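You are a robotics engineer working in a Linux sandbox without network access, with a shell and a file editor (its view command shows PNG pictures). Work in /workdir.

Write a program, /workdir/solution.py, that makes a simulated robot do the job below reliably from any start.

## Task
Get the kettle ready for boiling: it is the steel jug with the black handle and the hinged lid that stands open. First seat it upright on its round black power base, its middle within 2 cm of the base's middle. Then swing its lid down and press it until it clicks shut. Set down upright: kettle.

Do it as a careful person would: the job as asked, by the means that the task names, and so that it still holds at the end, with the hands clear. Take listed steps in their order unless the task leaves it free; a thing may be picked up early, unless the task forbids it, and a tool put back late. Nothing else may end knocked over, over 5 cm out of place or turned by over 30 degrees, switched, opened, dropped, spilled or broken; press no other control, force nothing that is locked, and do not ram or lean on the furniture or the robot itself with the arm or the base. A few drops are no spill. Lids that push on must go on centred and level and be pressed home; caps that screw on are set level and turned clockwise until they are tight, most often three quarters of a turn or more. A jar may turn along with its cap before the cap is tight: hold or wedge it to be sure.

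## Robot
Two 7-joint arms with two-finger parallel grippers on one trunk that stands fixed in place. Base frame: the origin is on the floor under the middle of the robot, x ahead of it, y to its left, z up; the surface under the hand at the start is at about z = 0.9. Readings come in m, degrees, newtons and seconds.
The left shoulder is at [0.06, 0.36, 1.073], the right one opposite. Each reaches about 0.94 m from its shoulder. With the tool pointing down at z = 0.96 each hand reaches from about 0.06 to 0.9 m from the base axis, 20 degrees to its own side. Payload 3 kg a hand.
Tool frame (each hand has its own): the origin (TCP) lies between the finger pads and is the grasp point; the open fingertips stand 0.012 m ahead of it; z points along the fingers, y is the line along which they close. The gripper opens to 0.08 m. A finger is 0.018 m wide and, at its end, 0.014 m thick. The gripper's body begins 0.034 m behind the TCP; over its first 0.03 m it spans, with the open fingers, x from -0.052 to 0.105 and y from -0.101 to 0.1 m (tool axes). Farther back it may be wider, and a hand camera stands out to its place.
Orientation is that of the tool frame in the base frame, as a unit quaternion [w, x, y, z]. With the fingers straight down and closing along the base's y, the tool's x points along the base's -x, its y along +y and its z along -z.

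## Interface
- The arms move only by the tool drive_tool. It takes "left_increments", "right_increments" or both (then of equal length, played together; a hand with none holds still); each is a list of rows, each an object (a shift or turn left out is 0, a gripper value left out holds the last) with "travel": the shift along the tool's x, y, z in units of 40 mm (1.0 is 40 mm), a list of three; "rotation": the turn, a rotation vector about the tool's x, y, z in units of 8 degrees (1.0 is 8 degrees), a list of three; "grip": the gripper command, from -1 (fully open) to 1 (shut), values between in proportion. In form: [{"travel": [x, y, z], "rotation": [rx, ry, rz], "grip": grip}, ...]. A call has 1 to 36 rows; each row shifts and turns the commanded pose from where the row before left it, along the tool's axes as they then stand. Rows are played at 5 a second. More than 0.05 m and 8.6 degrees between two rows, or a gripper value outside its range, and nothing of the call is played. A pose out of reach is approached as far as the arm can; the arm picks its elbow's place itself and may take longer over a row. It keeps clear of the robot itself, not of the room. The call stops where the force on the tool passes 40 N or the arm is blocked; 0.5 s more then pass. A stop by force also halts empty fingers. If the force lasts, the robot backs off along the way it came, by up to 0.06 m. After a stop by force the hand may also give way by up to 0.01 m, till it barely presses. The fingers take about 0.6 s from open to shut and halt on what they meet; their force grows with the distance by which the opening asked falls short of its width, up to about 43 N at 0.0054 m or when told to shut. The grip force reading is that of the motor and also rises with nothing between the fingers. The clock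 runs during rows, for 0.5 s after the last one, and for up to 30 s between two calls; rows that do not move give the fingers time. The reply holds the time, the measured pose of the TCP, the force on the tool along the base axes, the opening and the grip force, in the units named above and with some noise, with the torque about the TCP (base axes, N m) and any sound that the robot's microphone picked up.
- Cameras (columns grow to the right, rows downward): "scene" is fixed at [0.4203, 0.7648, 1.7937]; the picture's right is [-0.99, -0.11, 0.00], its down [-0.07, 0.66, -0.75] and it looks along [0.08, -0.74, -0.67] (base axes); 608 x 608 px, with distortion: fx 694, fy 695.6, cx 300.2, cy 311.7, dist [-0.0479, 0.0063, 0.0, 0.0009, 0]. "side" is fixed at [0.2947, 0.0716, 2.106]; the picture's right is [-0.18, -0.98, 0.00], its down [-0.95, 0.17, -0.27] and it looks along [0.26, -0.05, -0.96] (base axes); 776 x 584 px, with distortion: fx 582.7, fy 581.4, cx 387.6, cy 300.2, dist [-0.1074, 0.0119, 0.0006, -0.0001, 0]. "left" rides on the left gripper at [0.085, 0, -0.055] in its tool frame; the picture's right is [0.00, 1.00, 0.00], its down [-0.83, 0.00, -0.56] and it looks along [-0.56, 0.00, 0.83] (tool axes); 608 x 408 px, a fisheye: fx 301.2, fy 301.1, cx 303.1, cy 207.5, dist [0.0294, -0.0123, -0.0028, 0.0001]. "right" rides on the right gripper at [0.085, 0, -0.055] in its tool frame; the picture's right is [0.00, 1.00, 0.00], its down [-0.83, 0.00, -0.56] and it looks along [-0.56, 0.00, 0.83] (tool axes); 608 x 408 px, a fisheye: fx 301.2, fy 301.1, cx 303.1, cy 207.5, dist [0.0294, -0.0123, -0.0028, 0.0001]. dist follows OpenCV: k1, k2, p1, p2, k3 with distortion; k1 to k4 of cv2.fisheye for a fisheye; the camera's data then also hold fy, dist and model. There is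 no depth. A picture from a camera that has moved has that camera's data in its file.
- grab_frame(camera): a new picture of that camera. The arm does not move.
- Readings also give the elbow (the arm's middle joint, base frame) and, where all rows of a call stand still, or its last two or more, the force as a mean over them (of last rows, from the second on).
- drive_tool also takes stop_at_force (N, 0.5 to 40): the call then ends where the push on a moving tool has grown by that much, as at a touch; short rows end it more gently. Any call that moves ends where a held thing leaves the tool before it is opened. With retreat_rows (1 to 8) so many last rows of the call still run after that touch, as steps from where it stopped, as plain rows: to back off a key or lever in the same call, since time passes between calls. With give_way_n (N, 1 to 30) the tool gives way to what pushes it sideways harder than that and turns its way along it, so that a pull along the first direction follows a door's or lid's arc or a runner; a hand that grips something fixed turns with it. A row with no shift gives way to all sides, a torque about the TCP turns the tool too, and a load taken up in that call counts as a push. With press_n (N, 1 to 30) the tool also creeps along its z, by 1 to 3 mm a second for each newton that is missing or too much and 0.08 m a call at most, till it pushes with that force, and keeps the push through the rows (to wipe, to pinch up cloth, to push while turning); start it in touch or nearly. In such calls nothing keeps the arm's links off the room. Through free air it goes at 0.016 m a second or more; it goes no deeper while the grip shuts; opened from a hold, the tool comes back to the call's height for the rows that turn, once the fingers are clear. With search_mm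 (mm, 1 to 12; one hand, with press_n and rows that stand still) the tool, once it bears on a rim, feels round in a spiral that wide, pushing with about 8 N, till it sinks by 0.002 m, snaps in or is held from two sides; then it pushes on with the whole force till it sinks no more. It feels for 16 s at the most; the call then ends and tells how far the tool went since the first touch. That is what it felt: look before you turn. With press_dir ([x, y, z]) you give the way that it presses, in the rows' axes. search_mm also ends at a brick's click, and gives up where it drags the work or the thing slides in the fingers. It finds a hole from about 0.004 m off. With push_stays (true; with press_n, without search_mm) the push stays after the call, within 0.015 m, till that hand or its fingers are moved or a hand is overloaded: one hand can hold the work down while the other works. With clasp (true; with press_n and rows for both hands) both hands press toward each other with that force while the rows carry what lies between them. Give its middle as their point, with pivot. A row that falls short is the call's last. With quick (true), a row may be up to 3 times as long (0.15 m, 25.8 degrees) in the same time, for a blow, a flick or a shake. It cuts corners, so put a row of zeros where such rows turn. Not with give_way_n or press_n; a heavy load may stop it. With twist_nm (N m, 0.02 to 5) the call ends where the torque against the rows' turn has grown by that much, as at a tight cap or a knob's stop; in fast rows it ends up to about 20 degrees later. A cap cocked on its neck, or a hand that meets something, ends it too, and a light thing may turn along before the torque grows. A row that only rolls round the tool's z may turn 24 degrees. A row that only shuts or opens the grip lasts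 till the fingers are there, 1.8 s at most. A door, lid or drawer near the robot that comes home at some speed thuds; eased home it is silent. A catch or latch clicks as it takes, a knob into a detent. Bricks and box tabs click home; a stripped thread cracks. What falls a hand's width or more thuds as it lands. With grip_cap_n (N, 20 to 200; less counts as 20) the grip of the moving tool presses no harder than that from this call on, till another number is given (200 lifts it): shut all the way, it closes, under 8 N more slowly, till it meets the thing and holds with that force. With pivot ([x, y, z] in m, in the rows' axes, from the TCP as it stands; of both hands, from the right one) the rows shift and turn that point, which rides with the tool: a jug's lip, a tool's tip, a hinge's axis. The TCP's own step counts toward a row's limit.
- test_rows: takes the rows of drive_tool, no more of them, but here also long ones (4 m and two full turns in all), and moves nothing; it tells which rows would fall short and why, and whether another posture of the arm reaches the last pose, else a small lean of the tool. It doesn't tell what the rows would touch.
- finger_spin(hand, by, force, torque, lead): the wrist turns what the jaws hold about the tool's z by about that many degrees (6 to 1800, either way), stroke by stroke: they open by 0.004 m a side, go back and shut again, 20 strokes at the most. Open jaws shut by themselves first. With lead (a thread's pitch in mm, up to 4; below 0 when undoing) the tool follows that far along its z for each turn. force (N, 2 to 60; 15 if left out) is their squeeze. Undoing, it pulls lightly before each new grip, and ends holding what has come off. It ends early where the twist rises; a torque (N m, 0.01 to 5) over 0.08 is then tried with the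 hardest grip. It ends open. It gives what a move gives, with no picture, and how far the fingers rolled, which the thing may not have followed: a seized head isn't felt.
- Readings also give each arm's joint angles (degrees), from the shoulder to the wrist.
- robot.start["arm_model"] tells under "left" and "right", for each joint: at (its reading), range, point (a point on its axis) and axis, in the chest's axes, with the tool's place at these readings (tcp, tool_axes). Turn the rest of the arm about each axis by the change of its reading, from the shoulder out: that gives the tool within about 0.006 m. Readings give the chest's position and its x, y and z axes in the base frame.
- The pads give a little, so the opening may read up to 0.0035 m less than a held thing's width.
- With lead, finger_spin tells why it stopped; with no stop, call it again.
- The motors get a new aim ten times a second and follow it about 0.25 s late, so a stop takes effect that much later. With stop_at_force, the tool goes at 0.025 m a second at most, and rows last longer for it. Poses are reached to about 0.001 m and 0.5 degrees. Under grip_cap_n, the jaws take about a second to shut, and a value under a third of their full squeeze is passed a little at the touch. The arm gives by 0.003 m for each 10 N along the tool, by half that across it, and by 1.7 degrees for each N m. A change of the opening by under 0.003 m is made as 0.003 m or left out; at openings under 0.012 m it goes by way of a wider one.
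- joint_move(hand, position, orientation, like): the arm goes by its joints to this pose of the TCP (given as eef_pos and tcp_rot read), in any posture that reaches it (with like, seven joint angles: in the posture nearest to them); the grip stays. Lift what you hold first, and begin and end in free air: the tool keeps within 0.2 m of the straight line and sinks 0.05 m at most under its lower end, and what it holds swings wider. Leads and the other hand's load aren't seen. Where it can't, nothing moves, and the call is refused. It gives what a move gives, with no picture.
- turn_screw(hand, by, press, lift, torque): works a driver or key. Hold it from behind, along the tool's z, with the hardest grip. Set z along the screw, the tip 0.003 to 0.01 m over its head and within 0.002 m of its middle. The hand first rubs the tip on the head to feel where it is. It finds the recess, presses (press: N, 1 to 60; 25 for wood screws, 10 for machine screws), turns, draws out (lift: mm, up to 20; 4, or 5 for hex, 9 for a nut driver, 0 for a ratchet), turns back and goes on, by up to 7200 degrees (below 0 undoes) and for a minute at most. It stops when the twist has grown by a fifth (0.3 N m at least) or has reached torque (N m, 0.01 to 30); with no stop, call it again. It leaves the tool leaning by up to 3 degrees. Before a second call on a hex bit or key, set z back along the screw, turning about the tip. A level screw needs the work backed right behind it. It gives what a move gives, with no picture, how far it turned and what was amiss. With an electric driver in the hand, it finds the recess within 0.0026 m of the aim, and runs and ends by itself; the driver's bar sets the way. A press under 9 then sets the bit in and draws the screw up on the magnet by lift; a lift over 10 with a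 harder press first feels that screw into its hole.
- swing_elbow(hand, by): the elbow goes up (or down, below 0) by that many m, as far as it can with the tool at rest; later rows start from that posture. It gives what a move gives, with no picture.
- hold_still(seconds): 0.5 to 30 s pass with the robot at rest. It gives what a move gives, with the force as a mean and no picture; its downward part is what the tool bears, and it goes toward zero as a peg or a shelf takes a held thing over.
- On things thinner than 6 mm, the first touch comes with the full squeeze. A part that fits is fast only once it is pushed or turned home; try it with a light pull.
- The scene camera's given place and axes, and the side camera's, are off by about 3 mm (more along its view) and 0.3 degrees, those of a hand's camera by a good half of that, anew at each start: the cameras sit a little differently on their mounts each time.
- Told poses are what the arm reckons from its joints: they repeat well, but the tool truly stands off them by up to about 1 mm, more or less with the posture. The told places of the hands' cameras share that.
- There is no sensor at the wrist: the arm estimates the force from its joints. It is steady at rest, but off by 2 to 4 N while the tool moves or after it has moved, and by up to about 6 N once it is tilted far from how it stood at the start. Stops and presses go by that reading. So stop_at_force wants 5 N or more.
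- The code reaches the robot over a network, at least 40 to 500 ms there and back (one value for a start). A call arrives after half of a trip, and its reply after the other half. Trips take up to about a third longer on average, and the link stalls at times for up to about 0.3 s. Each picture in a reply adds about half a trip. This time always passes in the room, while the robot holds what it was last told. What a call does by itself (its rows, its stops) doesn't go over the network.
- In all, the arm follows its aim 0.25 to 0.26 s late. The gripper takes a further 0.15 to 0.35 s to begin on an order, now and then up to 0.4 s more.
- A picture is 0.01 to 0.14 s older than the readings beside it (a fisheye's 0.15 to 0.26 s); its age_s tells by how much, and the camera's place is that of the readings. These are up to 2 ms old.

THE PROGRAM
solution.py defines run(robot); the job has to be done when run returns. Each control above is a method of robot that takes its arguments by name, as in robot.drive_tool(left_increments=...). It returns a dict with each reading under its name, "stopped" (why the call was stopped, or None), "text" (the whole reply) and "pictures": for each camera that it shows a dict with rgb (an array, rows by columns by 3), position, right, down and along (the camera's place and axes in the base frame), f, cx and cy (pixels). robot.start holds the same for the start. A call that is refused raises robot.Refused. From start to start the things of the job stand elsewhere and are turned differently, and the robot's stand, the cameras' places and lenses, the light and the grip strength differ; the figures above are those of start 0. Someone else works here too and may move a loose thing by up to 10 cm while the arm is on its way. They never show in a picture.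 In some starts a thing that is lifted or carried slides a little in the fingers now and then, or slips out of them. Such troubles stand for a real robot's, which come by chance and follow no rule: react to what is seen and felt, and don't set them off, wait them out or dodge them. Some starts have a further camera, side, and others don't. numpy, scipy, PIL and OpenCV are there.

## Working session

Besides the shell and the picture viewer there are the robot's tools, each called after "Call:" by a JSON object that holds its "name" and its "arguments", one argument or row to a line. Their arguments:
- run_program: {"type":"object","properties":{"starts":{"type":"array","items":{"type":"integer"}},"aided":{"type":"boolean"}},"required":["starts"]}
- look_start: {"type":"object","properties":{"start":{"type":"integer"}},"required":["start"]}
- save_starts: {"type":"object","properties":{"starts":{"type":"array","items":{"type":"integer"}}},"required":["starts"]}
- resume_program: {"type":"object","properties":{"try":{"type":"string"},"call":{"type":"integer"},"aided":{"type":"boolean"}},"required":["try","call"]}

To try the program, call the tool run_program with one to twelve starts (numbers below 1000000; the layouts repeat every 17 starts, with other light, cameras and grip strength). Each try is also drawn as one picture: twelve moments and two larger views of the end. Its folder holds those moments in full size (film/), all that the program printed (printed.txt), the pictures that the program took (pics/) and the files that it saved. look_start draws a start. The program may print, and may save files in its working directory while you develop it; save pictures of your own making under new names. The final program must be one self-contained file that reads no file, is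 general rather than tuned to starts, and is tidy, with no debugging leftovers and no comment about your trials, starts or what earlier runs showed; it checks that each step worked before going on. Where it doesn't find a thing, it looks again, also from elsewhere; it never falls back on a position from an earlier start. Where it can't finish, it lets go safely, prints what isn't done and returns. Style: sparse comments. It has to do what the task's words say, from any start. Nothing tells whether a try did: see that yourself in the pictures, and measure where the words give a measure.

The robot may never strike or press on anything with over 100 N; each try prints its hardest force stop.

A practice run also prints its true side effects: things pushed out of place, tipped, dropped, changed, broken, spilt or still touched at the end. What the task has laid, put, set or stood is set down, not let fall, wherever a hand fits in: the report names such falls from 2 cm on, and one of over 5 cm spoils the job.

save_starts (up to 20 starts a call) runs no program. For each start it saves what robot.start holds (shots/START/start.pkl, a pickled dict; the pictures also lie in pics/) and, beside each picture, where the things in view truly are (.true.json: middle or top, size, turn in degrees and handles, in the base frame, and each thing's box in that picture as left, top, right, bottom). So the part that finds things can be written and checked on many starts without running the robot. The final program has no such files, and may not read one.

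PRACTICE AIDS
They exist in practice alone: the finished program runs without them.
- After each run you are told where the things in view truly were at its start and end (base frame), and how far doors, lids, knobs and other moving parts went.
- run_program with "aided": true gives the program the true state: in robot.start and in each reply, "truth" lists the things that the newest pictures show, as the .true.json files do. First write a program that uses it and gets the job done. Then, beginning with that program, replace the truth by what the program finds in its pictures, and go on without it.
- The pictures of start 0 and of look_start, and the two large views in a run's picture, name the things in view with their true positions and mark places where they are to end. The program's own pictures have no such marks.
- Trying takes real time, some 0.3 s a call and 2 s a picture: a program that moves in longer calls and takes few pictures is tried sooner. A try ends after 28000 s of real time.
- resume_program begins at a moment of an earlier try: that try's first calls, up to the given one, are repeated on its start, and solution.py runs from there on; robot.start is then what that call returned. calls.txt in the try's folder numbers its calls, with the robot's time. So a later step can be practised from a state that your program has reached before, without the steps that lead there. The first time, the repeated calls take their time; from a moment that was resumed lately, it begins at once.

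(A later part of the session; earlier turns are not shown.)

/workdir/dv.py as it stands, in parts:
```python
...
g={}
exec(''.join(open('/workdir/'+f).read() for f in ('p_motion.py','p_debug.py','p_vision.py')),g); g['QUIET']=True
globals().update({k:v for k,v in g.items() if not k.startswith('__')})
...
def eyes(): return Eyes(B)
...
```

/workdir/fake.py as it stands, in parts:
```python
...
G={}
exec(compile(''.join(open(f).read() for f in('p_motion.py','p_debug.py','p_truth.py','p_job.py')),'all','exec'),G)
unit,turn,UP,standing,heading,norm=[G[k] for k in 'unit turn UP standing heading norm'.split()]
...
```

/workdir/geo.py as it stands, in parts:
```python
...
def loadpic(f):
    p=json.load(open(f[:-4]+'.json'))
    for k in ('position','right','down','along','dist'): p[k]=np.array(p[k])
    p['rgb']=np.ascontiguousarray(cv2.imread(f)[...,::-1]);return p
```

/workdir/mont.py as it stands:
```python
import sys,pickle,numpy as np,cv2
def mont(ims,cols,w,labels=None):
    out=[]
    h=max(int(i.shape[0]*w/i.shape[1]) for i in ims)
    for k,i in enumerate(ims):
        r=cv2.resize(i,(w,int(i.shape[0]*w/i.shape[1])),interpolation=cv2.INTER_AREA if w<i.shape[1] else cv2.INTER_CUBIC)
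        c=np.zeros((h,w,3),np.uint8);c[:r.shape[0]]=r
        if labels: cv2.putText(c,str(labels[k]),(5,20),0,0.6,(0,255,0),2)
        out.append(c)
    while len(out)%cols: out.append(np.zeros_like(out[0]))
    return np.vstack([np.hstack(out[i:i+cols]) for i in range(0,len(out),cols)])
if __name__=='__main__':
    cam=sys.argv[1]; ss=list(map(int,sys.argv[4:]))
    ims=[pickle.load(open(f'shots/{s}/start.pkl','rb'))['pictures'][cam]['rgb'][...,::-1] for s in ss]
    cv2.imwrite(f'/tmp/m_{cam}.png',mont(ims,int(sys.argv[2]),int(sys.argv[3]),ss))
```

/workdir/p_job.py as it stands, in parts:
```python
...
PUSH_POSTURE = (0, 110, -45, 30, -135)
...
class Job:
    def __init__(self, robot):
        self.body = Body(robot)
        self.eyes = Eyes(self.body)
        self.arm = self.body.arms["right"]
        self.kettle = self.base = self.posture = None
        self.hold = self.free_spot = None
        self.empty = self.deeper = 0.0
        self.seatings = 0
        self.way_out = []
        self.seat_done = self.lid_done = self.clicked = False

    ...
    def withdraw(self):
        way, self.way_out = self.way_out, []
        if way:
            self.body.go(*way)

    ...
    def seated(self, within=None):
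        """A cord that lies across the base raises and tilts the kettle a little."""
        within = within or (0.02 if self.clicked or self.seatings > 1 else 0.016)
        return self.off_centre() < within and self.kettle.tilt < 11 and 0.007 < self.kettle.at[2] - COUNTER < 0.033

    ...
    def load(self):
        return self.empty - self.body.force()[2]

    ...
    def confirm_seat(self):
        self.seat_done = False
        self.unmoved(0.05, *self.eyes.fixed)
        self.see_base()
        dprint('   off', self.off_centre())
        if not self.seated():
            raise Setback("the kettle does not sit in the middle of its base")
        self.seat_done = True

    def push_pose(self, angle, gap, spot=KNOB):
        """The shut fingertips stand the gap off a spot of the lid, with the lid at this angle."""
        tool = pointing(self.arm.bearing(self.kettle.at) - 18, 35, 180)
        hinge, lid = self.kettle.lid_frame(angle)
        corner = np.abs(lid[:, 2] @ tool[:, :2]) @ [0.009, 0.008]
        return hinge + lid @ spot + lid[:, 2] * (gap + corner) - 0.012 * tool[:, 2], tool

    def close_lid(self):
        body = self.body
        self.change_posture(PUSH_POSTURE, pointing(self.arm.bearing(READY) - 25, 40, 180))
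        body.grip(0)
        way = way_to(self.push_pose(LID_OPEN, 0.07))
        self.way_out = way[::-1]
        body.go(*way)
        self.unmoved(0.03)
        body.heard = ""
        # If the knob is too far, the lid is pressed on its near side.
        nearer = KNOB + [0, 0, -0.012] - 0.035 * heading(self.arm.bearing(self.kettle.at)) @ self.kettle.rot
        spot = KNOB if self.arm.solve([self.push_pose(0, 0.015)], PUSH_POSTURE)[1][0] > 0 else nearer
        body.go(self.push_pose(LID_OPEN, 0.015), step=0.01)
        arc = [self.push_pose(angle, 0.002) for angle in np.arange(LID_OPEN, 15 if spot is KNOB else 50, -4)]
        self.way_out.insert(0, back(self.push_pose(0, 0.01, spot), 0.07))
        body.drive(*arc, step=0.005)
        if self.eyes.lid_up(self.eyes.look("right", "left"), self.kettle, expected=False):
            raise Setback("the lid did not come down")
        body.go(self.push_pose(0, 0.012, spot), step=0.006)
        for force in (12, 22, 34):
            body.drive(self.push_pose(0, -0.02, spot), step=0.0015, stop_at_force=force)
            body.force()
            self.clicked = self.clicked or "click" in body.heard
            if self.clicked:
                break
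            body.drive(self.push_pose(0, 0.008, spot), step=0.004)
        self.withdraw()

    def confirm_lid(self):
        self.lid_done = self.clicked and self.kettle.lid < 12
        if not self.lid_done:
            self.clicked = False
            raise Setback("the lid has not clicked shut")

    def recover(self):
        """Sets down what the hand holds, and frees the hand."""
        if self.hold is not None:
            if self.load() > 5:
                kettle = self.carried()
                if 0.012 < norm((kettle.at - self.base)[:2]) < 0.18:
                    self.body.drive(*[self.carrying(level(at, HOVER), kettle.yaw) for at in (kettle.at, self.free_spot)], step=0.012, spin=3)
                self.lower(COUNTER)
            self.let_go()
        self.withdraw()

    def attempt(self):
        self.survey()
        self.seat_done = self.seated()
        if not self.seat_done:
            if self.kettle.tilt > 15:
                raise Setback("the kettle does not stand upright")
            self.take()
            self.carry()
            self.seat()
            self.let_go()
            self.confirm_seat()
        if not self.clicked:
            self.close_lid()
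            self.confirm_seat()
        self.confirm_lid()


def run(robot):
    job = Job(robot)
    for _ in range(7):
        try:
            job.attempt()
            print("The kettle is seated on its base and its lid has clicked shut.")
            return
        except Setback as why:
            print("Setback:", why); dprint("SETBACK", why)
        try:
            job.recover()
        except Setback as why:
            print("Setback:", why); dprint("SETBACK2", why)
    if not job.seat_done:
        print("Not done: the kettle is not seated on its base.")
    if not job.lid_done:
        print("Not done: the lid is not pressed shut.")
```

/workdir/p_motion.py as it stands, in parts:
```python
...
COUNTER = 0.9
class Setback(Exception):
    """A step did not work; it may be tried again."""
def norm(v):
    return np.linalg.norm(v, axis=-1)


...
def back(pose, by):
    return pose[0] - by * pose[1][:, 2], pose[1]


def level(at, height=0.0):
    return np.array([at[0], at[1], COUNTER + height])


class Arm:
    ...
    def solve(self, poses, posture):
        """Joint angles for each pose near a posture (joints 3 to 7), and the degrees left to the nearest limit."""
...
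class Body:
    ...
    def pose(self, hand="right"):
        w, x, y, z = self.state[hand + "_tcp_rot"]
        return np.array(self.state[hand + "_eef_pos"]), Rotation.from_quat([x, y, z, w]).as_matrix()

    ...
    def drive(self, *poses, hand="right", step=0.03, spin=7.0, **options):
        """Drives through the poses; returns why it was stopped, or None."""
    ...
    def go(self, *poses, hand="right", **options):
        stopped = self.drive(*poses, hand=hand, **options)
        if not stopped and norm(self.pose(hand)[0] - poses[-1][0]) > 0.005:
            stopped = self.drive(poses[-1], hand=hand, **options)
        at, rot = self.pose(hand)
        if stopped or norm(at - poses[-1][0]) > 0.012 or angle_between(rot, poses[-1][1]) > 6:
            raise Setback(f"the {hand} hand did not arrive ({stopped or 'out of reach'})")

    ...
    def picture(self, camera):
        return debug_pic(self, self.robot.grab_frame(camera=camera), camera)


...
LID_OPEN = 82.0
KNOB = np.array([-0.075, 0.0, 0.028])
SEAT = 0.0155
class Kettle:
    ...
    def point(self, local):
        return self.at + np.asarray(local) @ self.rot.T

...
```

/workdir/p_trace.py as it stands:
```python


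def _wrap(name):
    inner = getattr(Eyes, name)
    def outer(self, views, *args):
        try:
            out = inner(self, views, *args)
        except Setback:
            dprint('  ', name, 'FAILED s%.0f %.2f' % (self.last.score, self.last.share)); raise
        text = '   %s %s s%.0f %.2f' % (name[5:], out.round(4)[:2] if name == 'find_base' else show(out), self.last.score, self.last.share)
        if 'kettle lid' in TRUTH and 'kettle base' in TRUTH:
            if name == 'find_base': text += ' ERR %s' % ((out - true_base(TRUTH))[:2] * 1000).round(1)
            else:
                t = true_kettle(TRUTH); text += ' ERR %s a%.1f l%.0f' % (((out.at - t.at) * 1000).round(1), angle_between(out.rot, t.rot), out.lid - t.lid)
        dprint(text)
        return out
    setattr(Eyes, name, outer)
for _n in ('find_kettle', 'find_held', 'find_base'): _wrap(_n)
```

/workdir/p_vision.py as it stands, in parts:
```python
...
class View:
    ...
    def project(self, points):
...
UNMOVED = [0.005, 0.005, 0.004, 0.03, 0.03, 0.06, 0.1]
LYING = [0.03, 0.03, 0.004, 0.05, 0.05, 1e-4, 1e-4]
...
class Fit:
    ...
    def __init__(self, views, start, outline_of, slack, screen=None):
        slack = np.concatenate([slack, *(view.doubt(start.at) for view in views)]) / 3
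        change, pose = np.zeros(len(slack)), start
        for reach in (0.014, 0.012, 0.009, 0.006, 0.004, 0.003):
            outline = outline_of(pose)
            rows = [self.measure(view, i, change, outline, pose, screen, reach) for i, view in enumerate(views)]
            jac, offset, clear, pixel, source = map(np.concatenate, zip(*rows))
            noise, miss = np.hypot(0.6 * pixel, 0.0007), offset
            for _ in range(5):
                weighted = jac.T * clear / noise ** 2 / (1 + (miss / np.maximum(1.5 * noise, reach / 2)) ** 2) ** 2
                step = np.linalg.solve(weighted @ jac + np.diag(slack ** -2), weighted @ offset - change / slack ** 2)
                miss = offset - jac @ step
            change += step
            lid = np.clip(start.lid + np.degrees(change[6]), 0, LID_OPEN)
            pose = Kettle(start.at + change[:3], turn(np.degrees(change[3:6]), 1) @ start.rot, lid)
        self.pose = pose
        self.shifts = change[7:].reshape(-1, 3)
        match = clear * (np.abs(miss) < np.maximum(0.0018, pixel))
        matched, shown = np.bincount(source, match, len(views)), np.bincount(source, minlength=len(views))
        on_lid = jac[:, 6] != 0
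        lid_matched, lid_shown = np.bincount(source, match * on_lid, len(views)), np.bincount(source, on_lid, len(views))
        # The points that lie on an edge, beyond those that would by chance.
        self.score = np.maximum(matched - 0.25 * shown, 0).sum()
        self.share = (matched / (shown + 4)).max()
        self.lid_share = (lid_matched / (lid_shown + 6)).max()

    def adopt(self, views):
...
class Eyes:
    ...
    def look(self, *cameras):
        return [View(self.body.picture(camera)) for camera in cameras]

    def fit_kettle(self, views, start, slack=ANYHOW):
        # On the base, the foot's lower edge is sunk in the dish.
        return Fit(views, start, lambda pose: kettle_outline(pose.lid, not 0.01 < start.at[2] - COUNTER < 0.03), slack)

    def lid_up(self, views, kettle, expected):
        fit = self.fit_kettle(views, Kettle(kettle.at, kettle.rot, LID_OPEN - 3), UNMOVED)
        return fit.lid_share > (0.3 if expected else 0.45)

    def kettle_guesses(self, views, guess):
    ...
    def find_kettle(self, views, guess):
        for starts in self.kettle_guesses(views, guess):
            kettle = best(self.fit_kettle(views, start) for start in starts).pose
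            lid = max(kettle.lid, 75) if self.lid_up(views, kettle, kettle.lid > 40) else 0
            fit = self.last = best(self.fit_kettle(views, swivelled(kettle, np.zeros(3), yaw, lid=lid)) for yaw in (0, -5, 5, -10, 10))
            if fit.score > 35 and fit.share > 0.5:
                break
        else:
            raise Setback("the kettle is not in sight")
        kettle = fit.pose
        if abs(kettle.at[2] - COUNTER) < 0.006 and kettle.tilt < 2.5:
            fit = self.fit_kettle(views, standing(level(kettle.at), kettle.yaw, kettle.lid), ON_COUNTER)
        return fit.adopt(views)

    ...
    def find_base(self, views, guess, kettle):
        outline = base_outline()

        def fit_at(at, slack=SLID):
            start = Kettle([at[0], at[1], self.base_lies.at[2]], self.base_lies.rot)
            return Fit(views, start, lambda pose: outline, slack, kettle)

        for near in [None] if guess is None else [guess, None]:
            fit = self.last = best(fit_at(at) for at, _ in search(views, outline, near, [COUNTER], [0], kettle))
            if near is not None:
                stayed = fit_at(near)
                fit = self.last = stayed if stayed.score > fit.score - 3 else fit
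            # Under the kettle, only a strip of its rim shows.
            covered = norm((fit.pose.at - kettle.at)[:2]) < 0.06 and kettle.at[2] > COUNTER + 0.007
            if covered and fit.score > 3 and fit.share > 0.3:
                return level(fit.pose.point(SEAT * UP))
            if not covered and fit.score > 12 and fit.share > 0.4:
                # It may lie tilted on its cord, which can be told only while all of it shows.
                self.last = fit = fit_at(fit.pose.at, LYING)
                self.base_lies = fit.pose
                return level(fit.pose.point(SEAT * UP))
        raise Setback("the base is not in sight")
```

View /tmp/c.png

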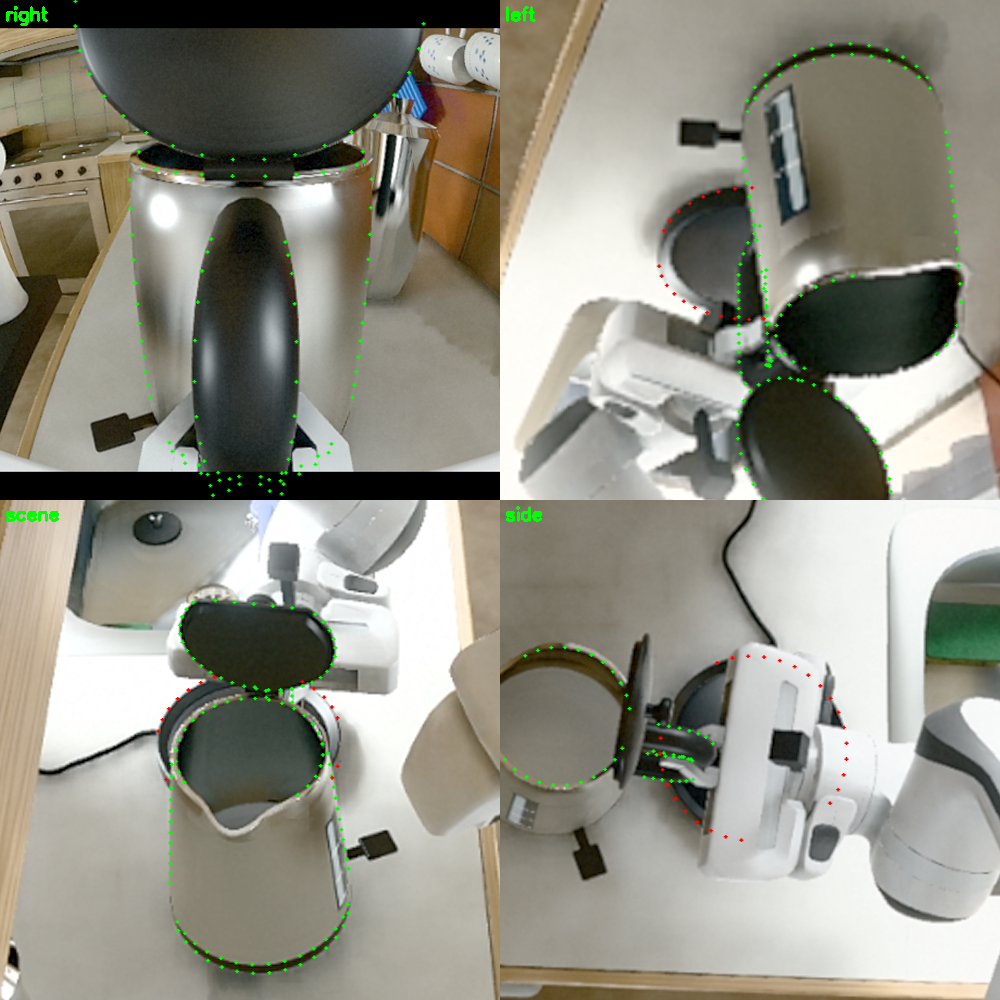

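View /workdir/runs/014_start314/film.png

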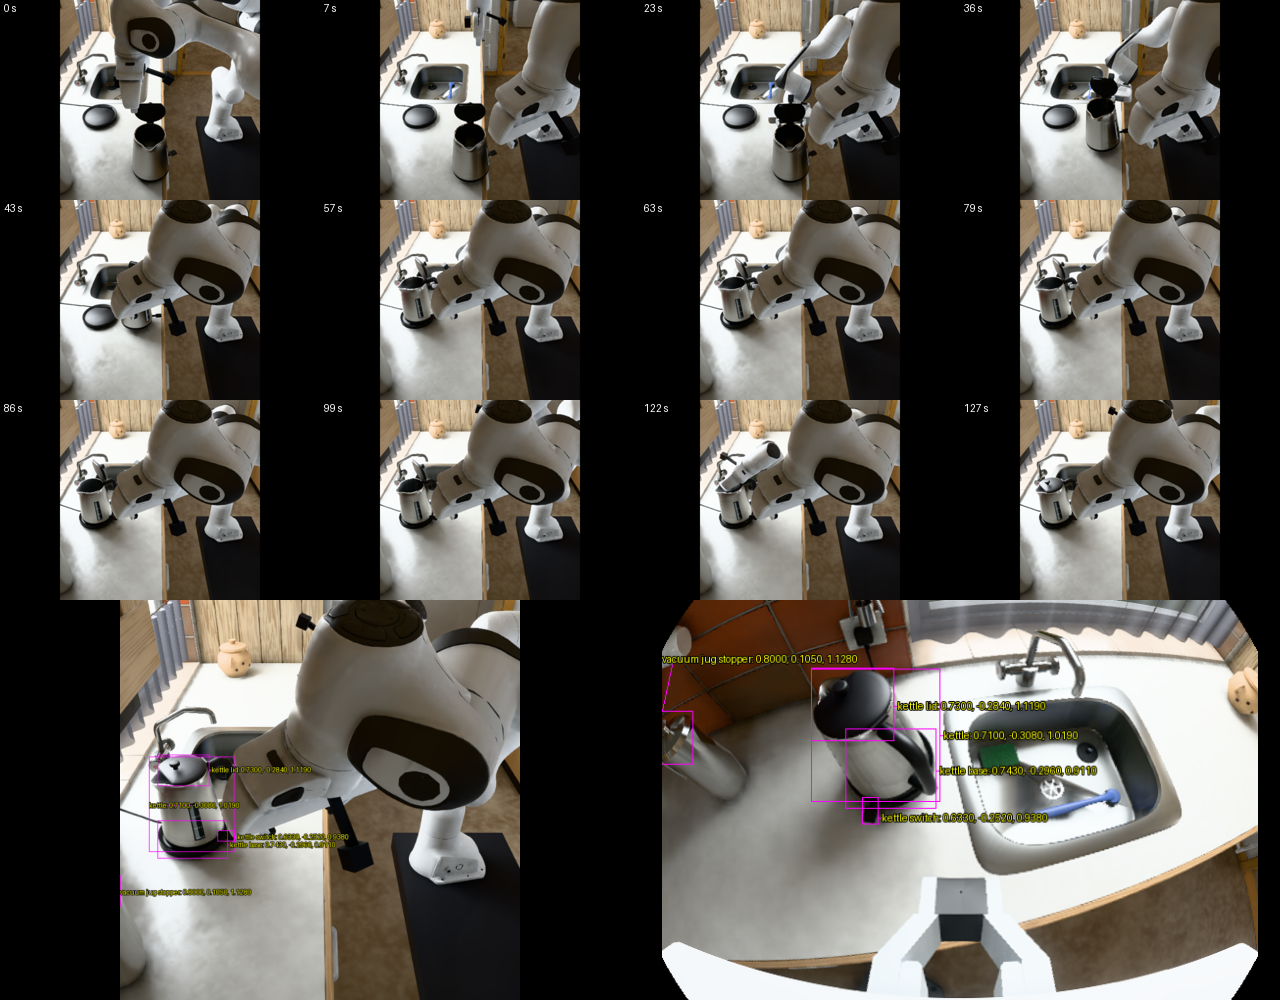

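```bash
cd /workdir && for s in 013_start300 013_start304 013_start305 014_start312 014_start314 014_start316; do echo $s; grep -E "off |SETBACK" runs/$s/debug.txt | head -6| tr '\n' ' ' | cut -c1-250; echo; grep -E "^   kettle" runs/$s/debug.txt | tail -1; done; cat shots/8/pics/000_scene.true.json | python -c "
import json,sys
T=json.load(sys.stdin)
T=T if isinstance(T,list) else T.get('things',T)
for t in T:
    if 'kettle' in t['name'] or 'cord' in t['name'] or 'plug' in t['name']: print(t)
"
```

```text
013_start300
   off 0.009711962276869105    off 0.0065474366475498915    off 0.010203267770828653    off 0.009662891066474241 

   kettle [ 0.7508 -0.2432  0.9207] yaw -140.1 tilt 5.2 lid 0 s159 0.74
013_start304
   off 0.0029135301438619255    off 0.012703410915448637    off 0.011973995317127903 

   kettle [ 0.8828 -0.2284  0.9275] yaw -141.5 tilt 7.4 lid 0 s182 0.77
013_start305
   off 0.0013664682659173877    off 0.0006888094164809525    off 0.0011985250450694083 

   kettle [ 0.7906 -0.2705  0.9147] yaw -143.3 tilt 0.1 lid 0 s194 0.73
014_start312
   off 0.004395333483525102    off 0.007865163911125824    off 0.007166166710479512 SETBACK the lid has not clicked shut    off 0.007128417908067515 SETBACK the lid has not clicked shut 

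   kettle [ 0.8495 -0.174   0.9226] yaw -139.6 tilt 4.8 lid 0 s204 0.70
014_start314
   off 0.009913940868875929    off 0.004019918169161968    off 0.01199791578366436    off 0.009945323865242228 

   kettle [ 0.7387 -0.2955  0.9204] yaw -141.6 tilt 4.2 lid 0 s159 0.77
014_start316
   off 0.00735240720906038    off 0.008482555565438638    off 0.00875514276091672 

   kettle [ 0.8174 -0.074   0.9219] yaw -127.7 tilt 3.4 lid 0 s203 0.72
{'name': 'kettle', 'centre': [0.443, -0.014, 0.998], 'size': [0.219, 0.156, 0.196], 'yaw': -90.0, 'tilt': 0, 'foot_top_z': [0.9, 1.096], 'handles': [[0.443, -0.107, 1.013]], 'box': [279, 216, 347, 313]}
{'name': 'kettle base', 'centre': [0.725, -0.298, 0.911], 'size': [0.179, 0.179, 0.023], 'yaw': 27.0, 'tilt': 0, 'foot_top_z': [0.9, 0.923], 'box': [286, 407, 374, 495]}
{'name': 'kettle lid', 'centre': [0.444, -0.035, 1.156], 'handles': [[0.443, -0.056, 1.176]], 'moves': 'turns', 'axis': [1.0, 0.0, 0.0], 'pivot': [0.443, -0.044, 1.099], 'now': 82.0, 'shut_open': [0.0, 82.0], 'box': [282, 205, 327, 256]}
```

```bash
cd /workdir && python - <<'E'
from dv import *
import json
ims=[];names=[]
for run,b in (('014_start312',(.847,-.173)),('014_start314',(.725,-.298)),('014_start316',(.812,-.065)),('013_start300',None),('013_start304',None),('013_start305',None)):
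    if b is None:
        l=[x for x in open(f'runs/{run}/debug.txt') if x.startswith('   base')][0]; b=[float(x) for x in l.split('[')[1].split(']')[0].split()]
    fs=sorted(glob.glob(f'runs/{run}/pics/00[1-5]_*.png'))
    for f in fs:
        if 'right' in f or 'scene' in f:
            v=View(geo.loadpic(f)); c=np.array([b[0]+0.05,b[1],.93])
            u,w,_=v.project(c); r=v.picture['f']*0.2/norm(c-v.position); s=160/r
            im=cv2.warpAffine(np.ascontiguousarray(v.picture['rgb'][...,::-1]),np.array([[s,0,160-u*s],[0,s,160-w*s]]),(320,320),flags=cv2.INTER_CUBIC)
            ims.append((255*(im/255.)**0.55).astype(np.uint8)); names.append(run[-3:]+f.split('_')[-1][:-4])
cv2.imwrite('/tmp/c.png',mont(ims,4,320,names))
E
```

```text
(no output)
```

View /tmp/c.png

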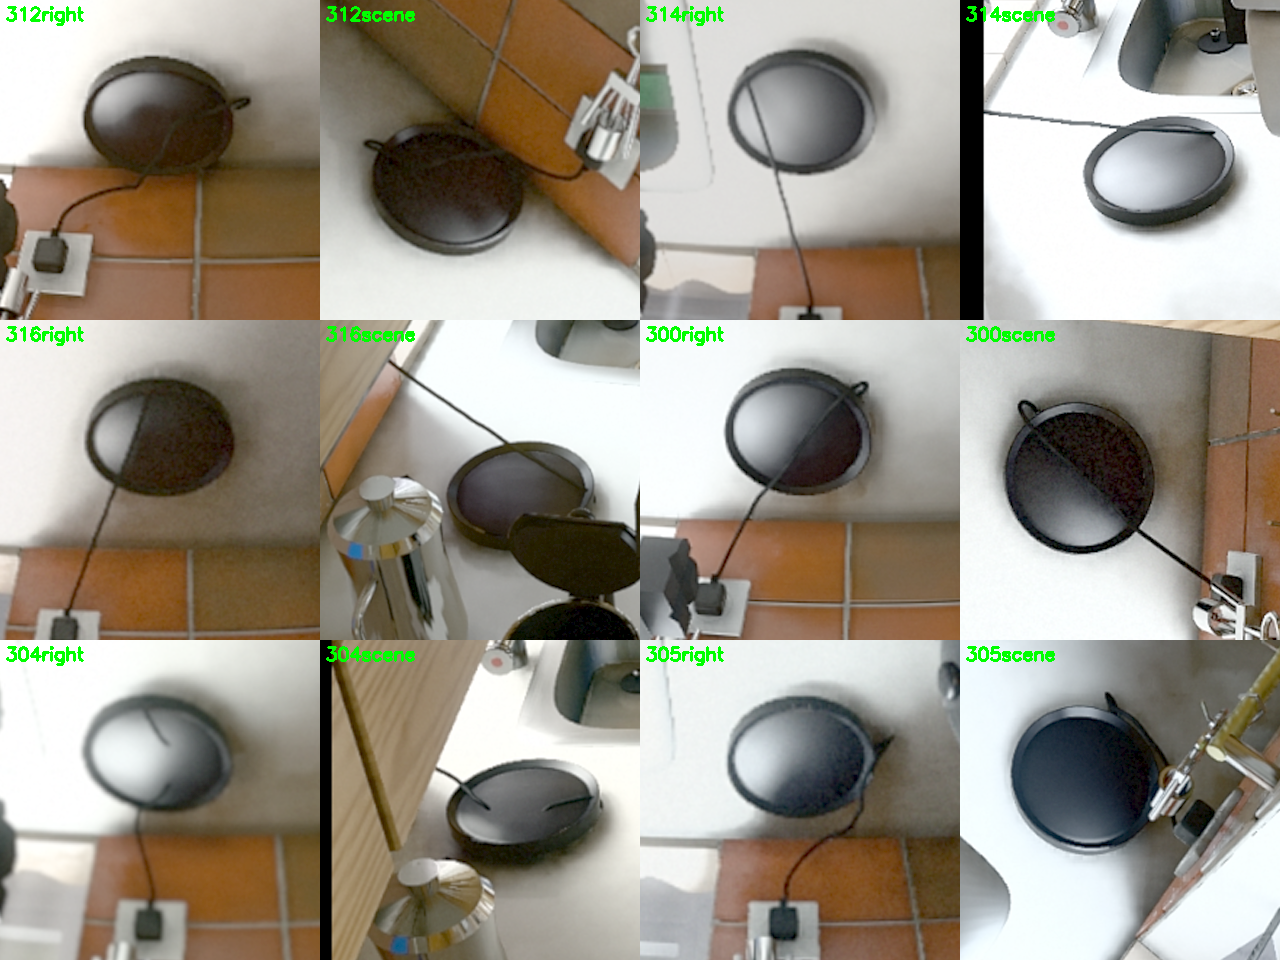

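```bash
cd /workdir && python - <<'E'
import glob,re,numpy as np
for d in sorted(glob.glob('runs/01[134]_*')):
    K=[];B=[];H=[];held=False
    for line in open(d+'/debug.txt'):
        m=re.match(r'\s+(kettle|held|base) \[(.*?)\]',line)
        if m:
            v=np.array([float(x) for x in m[2].split()])
            if m[1]=='held': held=True
            if m[1]=='kettle' and not held: K.append(v)
            if m[1]=='base': B.append(v)
        m=re.match(r'\s+hold \[(.*?)\] \[(.*?)\]',line)
        if m: H.append('%.0f/%.0f/%.0f'%(float(m[1].split()[2])*1000,*[float(x) for x in m[2].split()][1:]))
    K=np.array(K);B=np.array(B)
    print(d[-3:],'k %.0f'%(1000*np.abs(K-K[0]).max()),'b %.0f'%(1000*np.abs(B-B[0]).max()),' '.join(H[:8]))
E
```

```text
200 k 2 b 3 148/2/0 147/3/0 147/3/1 147/3/1
201 k 2 b 2 144/4/0 149/9/5 148/9/4 148/9/5
202 k 4 b 4 149/9/12 148/2/7 149/2/7 148/3/7 148/3/7
300 k 2 b 20 146/5/0 146/5/0 146/6/0 146/5/0 146/5/1 146/5/1
301 k 2 b 1 145/5/0 147/8/0 146/9/0 147/9/0
302 k 4 b 3 145/5/0 146/6/0 145/6/1 145/6/1
303 k 7 b 7 146/4/21 147/4/22 146/6/22 146/5/22 145/6/22 145/6/22 146/6/22 145/6/22
304 k 2 b 3 145/6/0 145/6/1 145/6/1 145/6/1
305 k 1 b 2 146/5/-0 145/6/0 145/6/0 145/6/0
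306 k 2 b 5 145/5/0 146/5/0 145/6/0 145/6/1
307 k 2 b 5 145/5/0 146/5/1 145/6/1 145/6/1
308 k 2 b 3 145/5/-0 146/6/-0 145/6/0 145/6/0
309 k 1 b 3 146/5/1 146/5/1 145/5/0 145/5/0 146/5/-0 146/5/0 146/5/0 146/5/-0
310 k 3 b 6 147/5/2 147/6/1 146/6/2 146/6/2
311 k 2 b 3 144/5/1 144/6/1 144/6/1 144/5/1
312 k 1 b 1 145/5/1 144/6/1 143/6/1 144/6/1
313 k 4 b 4 145/5/0 145/5/1 144/6/-0 144/6/1
314 k 3 b 20 145/5/0 145/6/0 145/6/0 145/5/0 145/5/0 145/6/0
315 k 1 b 1 145/5/-0 145/5/-0 145/6/-0 145/5/-0
316 k 2 b 14 144/6/0 144/5/0 144/5/-0 144/5/0
```

```bash
cd /workdir && mkdir -p bak && cp p_*.py bak/ && python - <<'E'
import re
def sub(f,a,b):
    s=open(f).read(); assert s.count(a)==1,(f,a,s.count(a)); open(f,'w').write(s.replace(a,b))
V='p_vision.py'; J='p_job.py'
sub(V,'''    def lid_up(self, views, kettle, expected):
        fit = self.fit_kettle(views, Kettle(kettle.at, kettle.rot, LID_OPEN - 3), UNMOVED)
        return fit.lid_share > (0.3 if expected else 0.45)
''','''    def lid_up(self, views, kettle):
        up, down = (self.fit_kettle(views, Kettle(kettle.at, kettle.rot, lid), UNMOVED) for lid in (LID_OPEN - 3, 0))
        return up.score > down.score + 4
''')
sub(V,"self.lid_up(views, kettle, kettle.lid > 40)","self.lid_up(views, kettle)")
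sub(V,'''        on_lid = jac[:, 6] != 0
        lid_matched, lid_shown = np.bincount(source, match * on_lid, len(views)), np.bincount(source, on_lid, len(views))
''','')
sub(V,'''        self.lid_share = (lid_matched / (lid_shown + 6)).max()
''','')
sub(V,'''            # Under the kettle, only a strip of its rim shows.
            covered = norm((fit.pose.at - kettle.at)[:2]) < 0.06 and kettle.at[2] > COUNTER + 0.007
            if covered and fit.score > 3 and fit.share > 0.3:
                return level(fit.pose.point(SEAT * UP))
            if not covered and fit.score > 12 and fit.share > 0.4:
                # It may lie tilted on its cord, which can be told only while all of it shows.
                self.last = fit = fit_at(fit.pose.at, LYING)
                self.base_lies = fit.pose
                return level(fit.pose.point(SEAT * UP))
''','''            covered = norm((fit.pose.at - kettle.at)[:2]) < 0.06 and kettle.at[2] > COUNTER + 0.007
            if not covered and fit.score > 12 and fit.share > 0.4:
                # It may lie tilted on its cord, which can be told only while much of it shows.
                if fit.score > 30:
                    self.last = fit = fit_at(fit.pose.at, LYING)
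                    self.base_lies = fit.pose
                return level(fit.pose.point(SEAT * UP))
            # Under or behind the kettle, only a strip of its rim shows.
            expected = covered or (near is not None and norm(level(fit.pose.at) - near) < 0.01)
            if expected and fit.score > 3 and fit.share > 0.3:
                return level(fit.pose.point(SEAT * UP))
''')
sub(J,'''        self.kettle = self.base = self.posture = None
''','''        self.kettle = self.base = self.posture = self.views = None
''')
sub(J,"self.seat_done = self.lid_done = self.clicked = False","self.seat_done = self.lid_done = False")
sub(J,"0.02 if self.clicked or self.seatings > 1","0.02 if self.clicked() or self.seatings > 1")
sub(J,'''    def close_lid(self):
''','''    def clicked(self, since=0):
        return "click" in self.body.heard[since:]

    def press_spot(self):
        """The knob, or if that is too far, the spot within reach that is farthest from the hinge."""
        spots = [KNOB] + [np.array([-lever, side, 0.012]) for lever in (0.075, 0.06, 0.045) for side in (0.035, -0.035)]
        margins = self.arm.solve([self.push_pose(0, 0.015, spot) for spot in spots], PUSH_POSTURE)[1]
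        return spots[np.argmax(np.minimum(margins, 2))]

    def close_lid(self):
''')
s=open(J).read(); a=s.index('        body.heard = ""\n'); b=s.index('    def recover(self):')
s=s[:a]+'''        since, spot = len(body.heard), self.press_spot()
        body.go(self.push_pose(LID_OPEN, 0.015), step=0.01)
        arc = [self.push_pose(angle, 0.002) for angle in np.arange(LID_OPEN, 15 if spot is KNOB else 50, -4)]
        self.way_out.insert(0, back(self.push_pose(0, 0.01, spot), 0.07))
        body.drive(*arc, step=0.005)
        if self.eyes.lid_up(self.eyes.look("right", "left"), self.kettle):
            raise Setback("the lid did not come down")
        self.kettle.lid = 0
        body.go(self.push_pose(0, 0.012, spot), step=0.006)
        for force in (12, 22, 30, 37):
            # The arm gives under the push, so the aim lies well below the lid.
            body.drive(self.push_pose(0, -0.01 - 0.0008 * force, spot), step=0.0015, stop_at_force=force)
            body.force()
            if self.clicked(since):
                break
            body.drive(self.push_pose(0, 0.008, spot), step=0.004)
        self.withdraw()

    def lid_shut(self):
        return self.clicked() and self.kettle.lid < 12

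'''+s[b:]
s=s.replace('''        if not self.clicked:
            self.close_lid()
            self.confirm_seat()
        self.confirm_lid()
''','''        if not self.lid_shut():
            self.close_lid()
            self.confirm_seat()
        if not self.lid_shut():
            raise Setback("the lid has not clicked shut")
''').replace("self.seat_done = self.lid_done = False","self.seat_done = False").replace("if not job.lid_done:","if not job.lid_shut():")
open(J,'w').write(s)
E
grep -n "lid_up\|lid_share" p_truth.py p_trace.py ev.py fake.py; cat p_truth.py; sed -n 60,200p fake.py
```

```text
p_truth.py:22:Eyes.lid_up = lambda self, views, kettle, expected: self.find_kettle(views).lid > 25
class Eyes:
    def __init__(self, body):
        self.body = body
        self.fixed = [c for c in ("scene", "side") if c in body.robot.start["pictures"]]
        for t in body.robot.start.get('truth', []): TRUTH[t['name']] = t

    def look(self, *cameras):
        return [self.body.picture(c) for c in cameras]

    def find_kettle(self, views, guess=None):
        k = self.body.robot.kettle if 'fake' in self.body.robot.start else true_kettle(TRUTH)
        dprint('  TRUE kettle', show(k))
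        return Kettle(k.at, k.rot, k.lid)
    find_held = find_kettle

    def find_base(self, views, guess, kettle):
        b = self.body.robot.base if 'fake' in self.body.robot.start else true_base(TRUTH)
        dprint('  TRUE base', b)
        return b


Eyes.lid_up = lambda self, views, kettle, expected: self.find_kettle(views).lid > 25
        floor=.9158 if norm((s.kettle.at-s.base)[:2])<.05 else .9005
        if s.held and s.kettle.at[2]>floor: r['right_wrist_force']=[0,0,-14.]
        return r
    def note(s,name,v):
        if v<s.worst.get(name,(9e9,))[0]: s.worst[name]=(round(float(v),3),s.stage,round(s.t))
    def check(s,hand):
        SP={h:spheres(s.A[h],s.q[h],h) for h in s.A}
        sp,t,R=SP[hand];A=s.A[hand];q=s.q[hand]
        if s.held and hand=='right': r=R@s.held[1].T;s.kettle=G['Kettle'](t-r@s.held[0],r)
        k=s.kettle
        al=np.vstack([sp,np.c_[t+HP@R.T,np.zeros(len(HP))]]);P=al[:,:3]-s.o;r=al[:,3]
        s.note('joint',np.minimum(q-A.low,A.high-q).min()/1000);s.note('q6',abs(q[5])/1000 if s.stage[:7]!='posture' else 1)
        s.note('cab',min((boxd(P,(.71,.02,1.376),(1.1,2,2.3))-r).min(),(boxd(P,(.66,.02,1.44),(1.1,2,2.3))-r).min()))
        s.note('counter',(boxd(P,(.39,-2,0),(1.1,2,.9))-r).min())
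        s.note('wall',min((boxd(P,(.99,-2,0),(1.1,2,2))-r).min(),(boxd(P,(.922,-.245,1.12),(1,-.175,1.33))-r).min(),(boxd(P,(.76,-.56,.9),(.95,-.45,1.15))-r).min()))
        jug=lambda P:np.maximum(norm(P[:,:2]-[.8,.205])-.052,P[:,2]-1.155)
        s.note('jug',(jug(P)-r).min())
        s.note('post',(norm(al[:,:2]-[-.16,0])-.03-r).min())
        o='left' if hand=='right' else 'right';sp2,t2,R2=SP[o];al2=np.vstack([sp2,np.c_[t2+HP@R2.T,np.zeros(len(HP))]])
        s.note('arms',(norm(al[:,None,:3]-al2[None,:,:3])-r[:,None]-al2[None,:,3]).min())
        own=np.array([[.06,-.36 if hand=='right' else .36,z] for z in(.85,.95,1.073)])
        s.note('self',(norm(al[10:,None,:3]-own)-r[10:,None]-.1).min())
        h,L=k.lid_frame(k.lid);KP=np.vstack([k.point(BODY),h+LID@L.T]);HPt=k.point(HC)
        if s.held: s.note('kjug',jug(KP-s.o).min());s.note('kbase',max(norm((k.at-s.base)[:2])-.168,k.at[2]-.923) if norm((k.at-s.base)[:2])>.01 else 1);s.note('edge',k.at[0]-s.o[0]-.39)
        AP=np.vstack([KP,HPt]);rr=np.r_[np.zeros(len(KP)),np.full(len(HPt),.0113)]
        d=(norm(sp[:,None,:3]-AP)-sp[:,3:]-rr).min();Q=(AP-t)@R
        d=min(d,*[(boxd(Q,*b)-rr)[:len(KP) if norm(k.point([.103,0,.145])-t)<.02 else None].min() for b in HB]);s.note('k_'+s.stage.split('<')[0][:5],d)
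        if hand=='right':
            if s.stage.startswith('close_lid') and s.w<.01:
                tip=(t+.012*R[:,2]-h)@k.rot
                if tip[2]<.032 and tip[0]<-.03: k.lid=0
                if norm(tip)<.095: k.lid=max(0,min(k.lid,np.degrees(np.arctan2(tip[2],-tip[0]))-22));k.lid=min(k.lid,3) if k.lid<65 else k.lid
            else:
                Q[:,1]=np.abs(Q[:,1]);s.note('fing',(boxd(Q,(-.009,s.w/2,-.034),(.009,s.w/2+.014,.012))-rr).min() if s.w>.04 else 1)
    def drive_tool(s,left_increments=None,right_increments=None,**kw):
        s.stage=G['_stage']();text=''
        for hand,rows in(('left',left_increments),('right',right_increments)):
            if not rows: continue
            assert len(rows)<=36
            A=s.A[hand];p,R,_,_=fk(A,s.q[hand])
            for row in rows:
                s.t+=.2
                if 'grip' in row and hand=='right':
                    s.w=(1-row['grip'])*.04;s.held=None
                    if s.w<.02 and (norm(s.kettle.point([.103,0,.145])-p)<.01):
                        s.w=0;s.held=(s.kettle.rot.T@(p-s.kettle.at),s.kettle.rot.T@R)
                if 'travel' not in row: continue
                d=R@np.array(row['travel'])*.04;rv=np.array(row['rotation'])*8
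                assert norm(d)<.05 and norm(rv)<8.6
                q0=s.q[hand];p=p+d;R=R@turn(rv,1);s.q[hand]=ikstep(A,q0,p,R,8)
                s.note('speed',(60-np.abs(s.q[hand]-q0).max())/1000)
                s.check(hand)
                if kw.get('stop_at_force')==8 and s.reply()['right_wrist_force'][2]==0: break
                if kw.get('stop_at_force') and s.kettle.lid<.5 and s.stage.startswith('close'): break
        s.t+=.8
        if s.kettle.lid<1: text='click'
        return s.reply(text)
    def joint_move(s,hand,position,orientation,like):
        s.stage=G['_stage']();w,x,y,z=orientation;A=s.A[hand]
        q=ikstep(A,np.array(like),np.array(position),Rotation.from_quat([x,y,z,w]).as_matrix(),30);q0=s.q[hand]
        for u in np.linspace(0,1,25):
            s.q[hand]=q0+u*(q-q0);s.check(hand);s.note('jm',.2-norm(fk(A,s.q[hand])[0]-position))
        s.t+=4;return s.reply()
    def hold_still(s,seconds): s.t+=seconds;return s.reply()
    def grab_frame(s,camera): s.t+=.4;return s.reply()
LIM={'joint':.006,'q6':.008,'cab':.03,'counter':.03,'wall':.03,'jug':.03,'post':.05,'arms':.06,'self':.03,'kjug':.03,'kbase':.005,'edge':.04,'fing':.005,'speed':.025,'jm':0}
def one(a):
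    n,seed=a;G['QUIET']=True
    f=Fake(n,None if seed is None else np.random.default_rng(seed));k0=f.kettle
    import io,contextlib
    o=io.StringIO()
    with contextlib.redirect_stdout(o): G['run'](f)
    bad={k:v for k,v in f.worst.items() if v[0]<LIM.get(k,.006)}
    return f"{n} {seed} K{np.round(k0.at[:2],2)} B{np.round(f.base[:2],2)} t={f.t:.0f} lid={f.kettle.lid:.0f} {o.getvalue().strip().replace('The kettle is seated on its base and its lid has clicked shut.','OK').replace(chr(10),'|')[:150]} {bad}"
if __name__=='__main__':
    if sys.argv[1]=='v':
        f=Fake(int(sys.argv[2]),np.random.default_rng(int(sys.argv[3])) if len(sys.argv)>3 else None);G['VERBOSE']=True;G['json']=type('J',(),{'dump':lambda *a:0});G['run'](f);print(f.worst)
    else:
        from multiprocessing import Pool
        jobs=[(n,None) for n in range(17)] if sys.argv[1]=='all' else [(i%17,i) for i in range(int(sys.argv[1]),int(sys.argv[2]))]
        for r in Pool(2).imap(one,jobs): print(r)
```

```bash
cd /workdir && cat ev.py; for d in runs/01[134]_*; do echo -n "${d: -3} "; grep -E "^   base" $d/debug.txt | head -7 | awk '{printf "%s/%s ", $(NF-1), $NF}'; echo; done
```

```text
from data import *
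import time,sys
class B: 
    class robot: start={'pictures':{}}
def err(k,t):
    d=(k.at-t.at)@turn(UP,t.yaw)*1000; h=(k.point([.12,0,.144])-t.point([.12,0,.144]))@turn(UP,t.yaw)*1000
    return d,h,angle_between(t.rot,k.rot),k.lid-t.lid
def one(f,guess,bguess,cams=None,held=False,base=True,E=None):
    E=E or Eyes(B); V=views(f,cams); t=f['kettle']; t0=time.time(); out='%s %s %s '%(f['run'][-6:],f['n'],f['stage'][:16].ljust(16)); bad=False
    k=b=None
    try:
        k=(E.find_held if held else E.find_kettle)(V,guess); d,h,a,l=err(k,t)
        out+='K %.1f %.1f a%.1f l%.0f s%.0f %.2f'%(norm(d),norm(h),a,l,E.last.score,E.last.share); bad=norm(d)>7 or norm(h)>7 or abs(l)>6
    except Setback: out+='K none s%.0f %.2f'%(E.last.score,E.last.share); bad=True
    out+=' %.1fs'%(time.time()-t0); t0=time.time()
    if base:
        try:
            b=E.find_base(V,bguess,k or t); out+=' | B %s s%.0f %.2f'%(((b-f['base'])[:2]*1000).round(1),E.last.score,E.last.share); rel=((b-f['base'])-((k or t).at-t.at))[:2]; out+=' rel %s z%.1f t%.1f'%((rel*1000).round(1),E.base_lies.at[2]*1000-900,E.base_lies.tilt); bad|=norm(rel)>0.005
        except Setback: out+=' | B none s%.0f %.2f'%(E.last.score,E.last.share); bad=True
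        out+=' %.1fs'%(time.time()-t0)
    return out+(' <<<<' if bad else ''),bad,k,b
if __name__=='__main__':
    if sys.argv[1]=='shots':
        for s in map(int,sys.argv[3:]): print(one(shot(s),None,None,sys.argv[2].split(','))[0],flush=True)
    if sys.argv[1]=='runs':
        cams=sys.argv[2].split(','); verbose=sys.argv[3]=='v'
        for r in sys.argv[4:]:
            k=b=None; hold=None; E=Eyes(B)
            for i,f in enumerate(frames(r)[:16]):
                s=f['state']; w,x,y,z=s['right_tcp_rot']; tp=np.array(s['right_eef_pos']); tr=Rotation.from_quat([x,y,z,w]).as_matrix()
                if r.startswith('009') and (f['stage'].startswith('close_lid')) or (i and f['stage']==last=='unmoved<close_lid'): continue
                last=f['stage']
                if r.startswith('009') and last.startswith('check_hold'): f['stage']='see_held'; hold=hold or (np.array([.1025,0,.144]),pointing(180,-4,180))
                if f['stage'].startswith('take'): hold=(k.rot.T@(tp-k.at),k.rot.T@tr); continue
                held=f['stage'].startswith('see_held'); g=k
                if not held: prev=(tp,tr)
                if held and not last_held and not r.startswith(('009','010')): hold=(k.rot.T@(prev[0]-k.at),k.rot.T@prev[1])
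                last_held=held
                if held: rot=tr@hold[1].T; g=Kettle(tp-rot@hold[0],rot,k.lid)
                o,bad,k2,b2=one(f,g,b,cams,held,base='scene' in f['files'],E=E)
                k=k2 or f['kettle']; b=b2 if b2 is not None else b
                if held: hold=(k.rot.T@(tp-k.at),k.rot.T@tr)
                if bad or verbose: print(o,flush=True)
200 [-3./-0.6] [-1.4/0.3] [-1.7/0.9] [-2.1/0.3] [-1.6/0.6] [0.3/0.9] 
201 [-0.7/-0.1] [0.2/0.7] [-1.8/-0.9] [-2.6/-1.2] [-1.3/-0.3] [-0.3/0.1] 
202 3.7/-3.5] 0.5/-0.6] [1.5/0.2] 3.8/-6.5] 1.2/-3.3] [0.1/0.1] 3.4/-5.3] 
300 s57/0.77 s62/0.79 s21/0.72 s19/0.61 s19/0.71 s19/0.58 s32/0.73 
301 s65/0.82 s41/0.73 s27/0.75 s28/0.62 s32/0.65 s31/0.61 
302 s60/0.70 s51/0.64 s23/0.79 s23/0.72 s35/0.71 s32/0.66 
303 s23/0.80 s18/0.72 s10/0.64 s5/0.47 s12/0.68 s5/0.45 s10/0.66 
304 s48/0.80 s40/0.72 s24/0.71 s29/0.71 s34/0.74 s30/0.72 
305 s63/0.78 s62/0.80 s20/0.74 s28/0.69 s36/0.72 s31/0.67 
306 s32/0.64 s38/0.60 s13/0.58 s14/0.60 s15/0.53 s16/0.47 
307 s72/0.80 s61/0.74 s25/0.71 s30/0.76 s39/0.75 s37/0.70 
308 s71/0.84 s44/0.79 s25/0.71 s26/0.68 s33/0.67 s33/0.71 
309 s69/0.88 s28/0.66 s27/0.64 s29/0.67 s31/0.69 s12/0.52 s32/0.82 
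310 s62/0.76 s42/0.63 s27/0.74 s27/0.67 s25/0.58 s30/0.60 s24/0.57 
311 s69/0.79 s64/0.76 s20/0.68 s27/0.65 s37/0.79 s33/0.64 
312 s46/0.68 s28/0.51 s19/0.60 s21/0.59 s32/0.60 s30/0.65 s31/0.67 
313 s65/0.86 s40/0.78 s18/0.79 s21/0.73 s27/0.72 s19/0.59 
314 s82/0.86 s65/0.76 s32/0.80 s37/0.81 s34/0.81 s34/0.70 s41/0.72 
315 s56/0.77 s51/0.88 s19/0.79 s23/0.73 s29/0.72 s19/0.68 
316 s83/0.86 s68/0.79 s34/0.80 s31/0.63 s39/0.74 s35/0.67 
```

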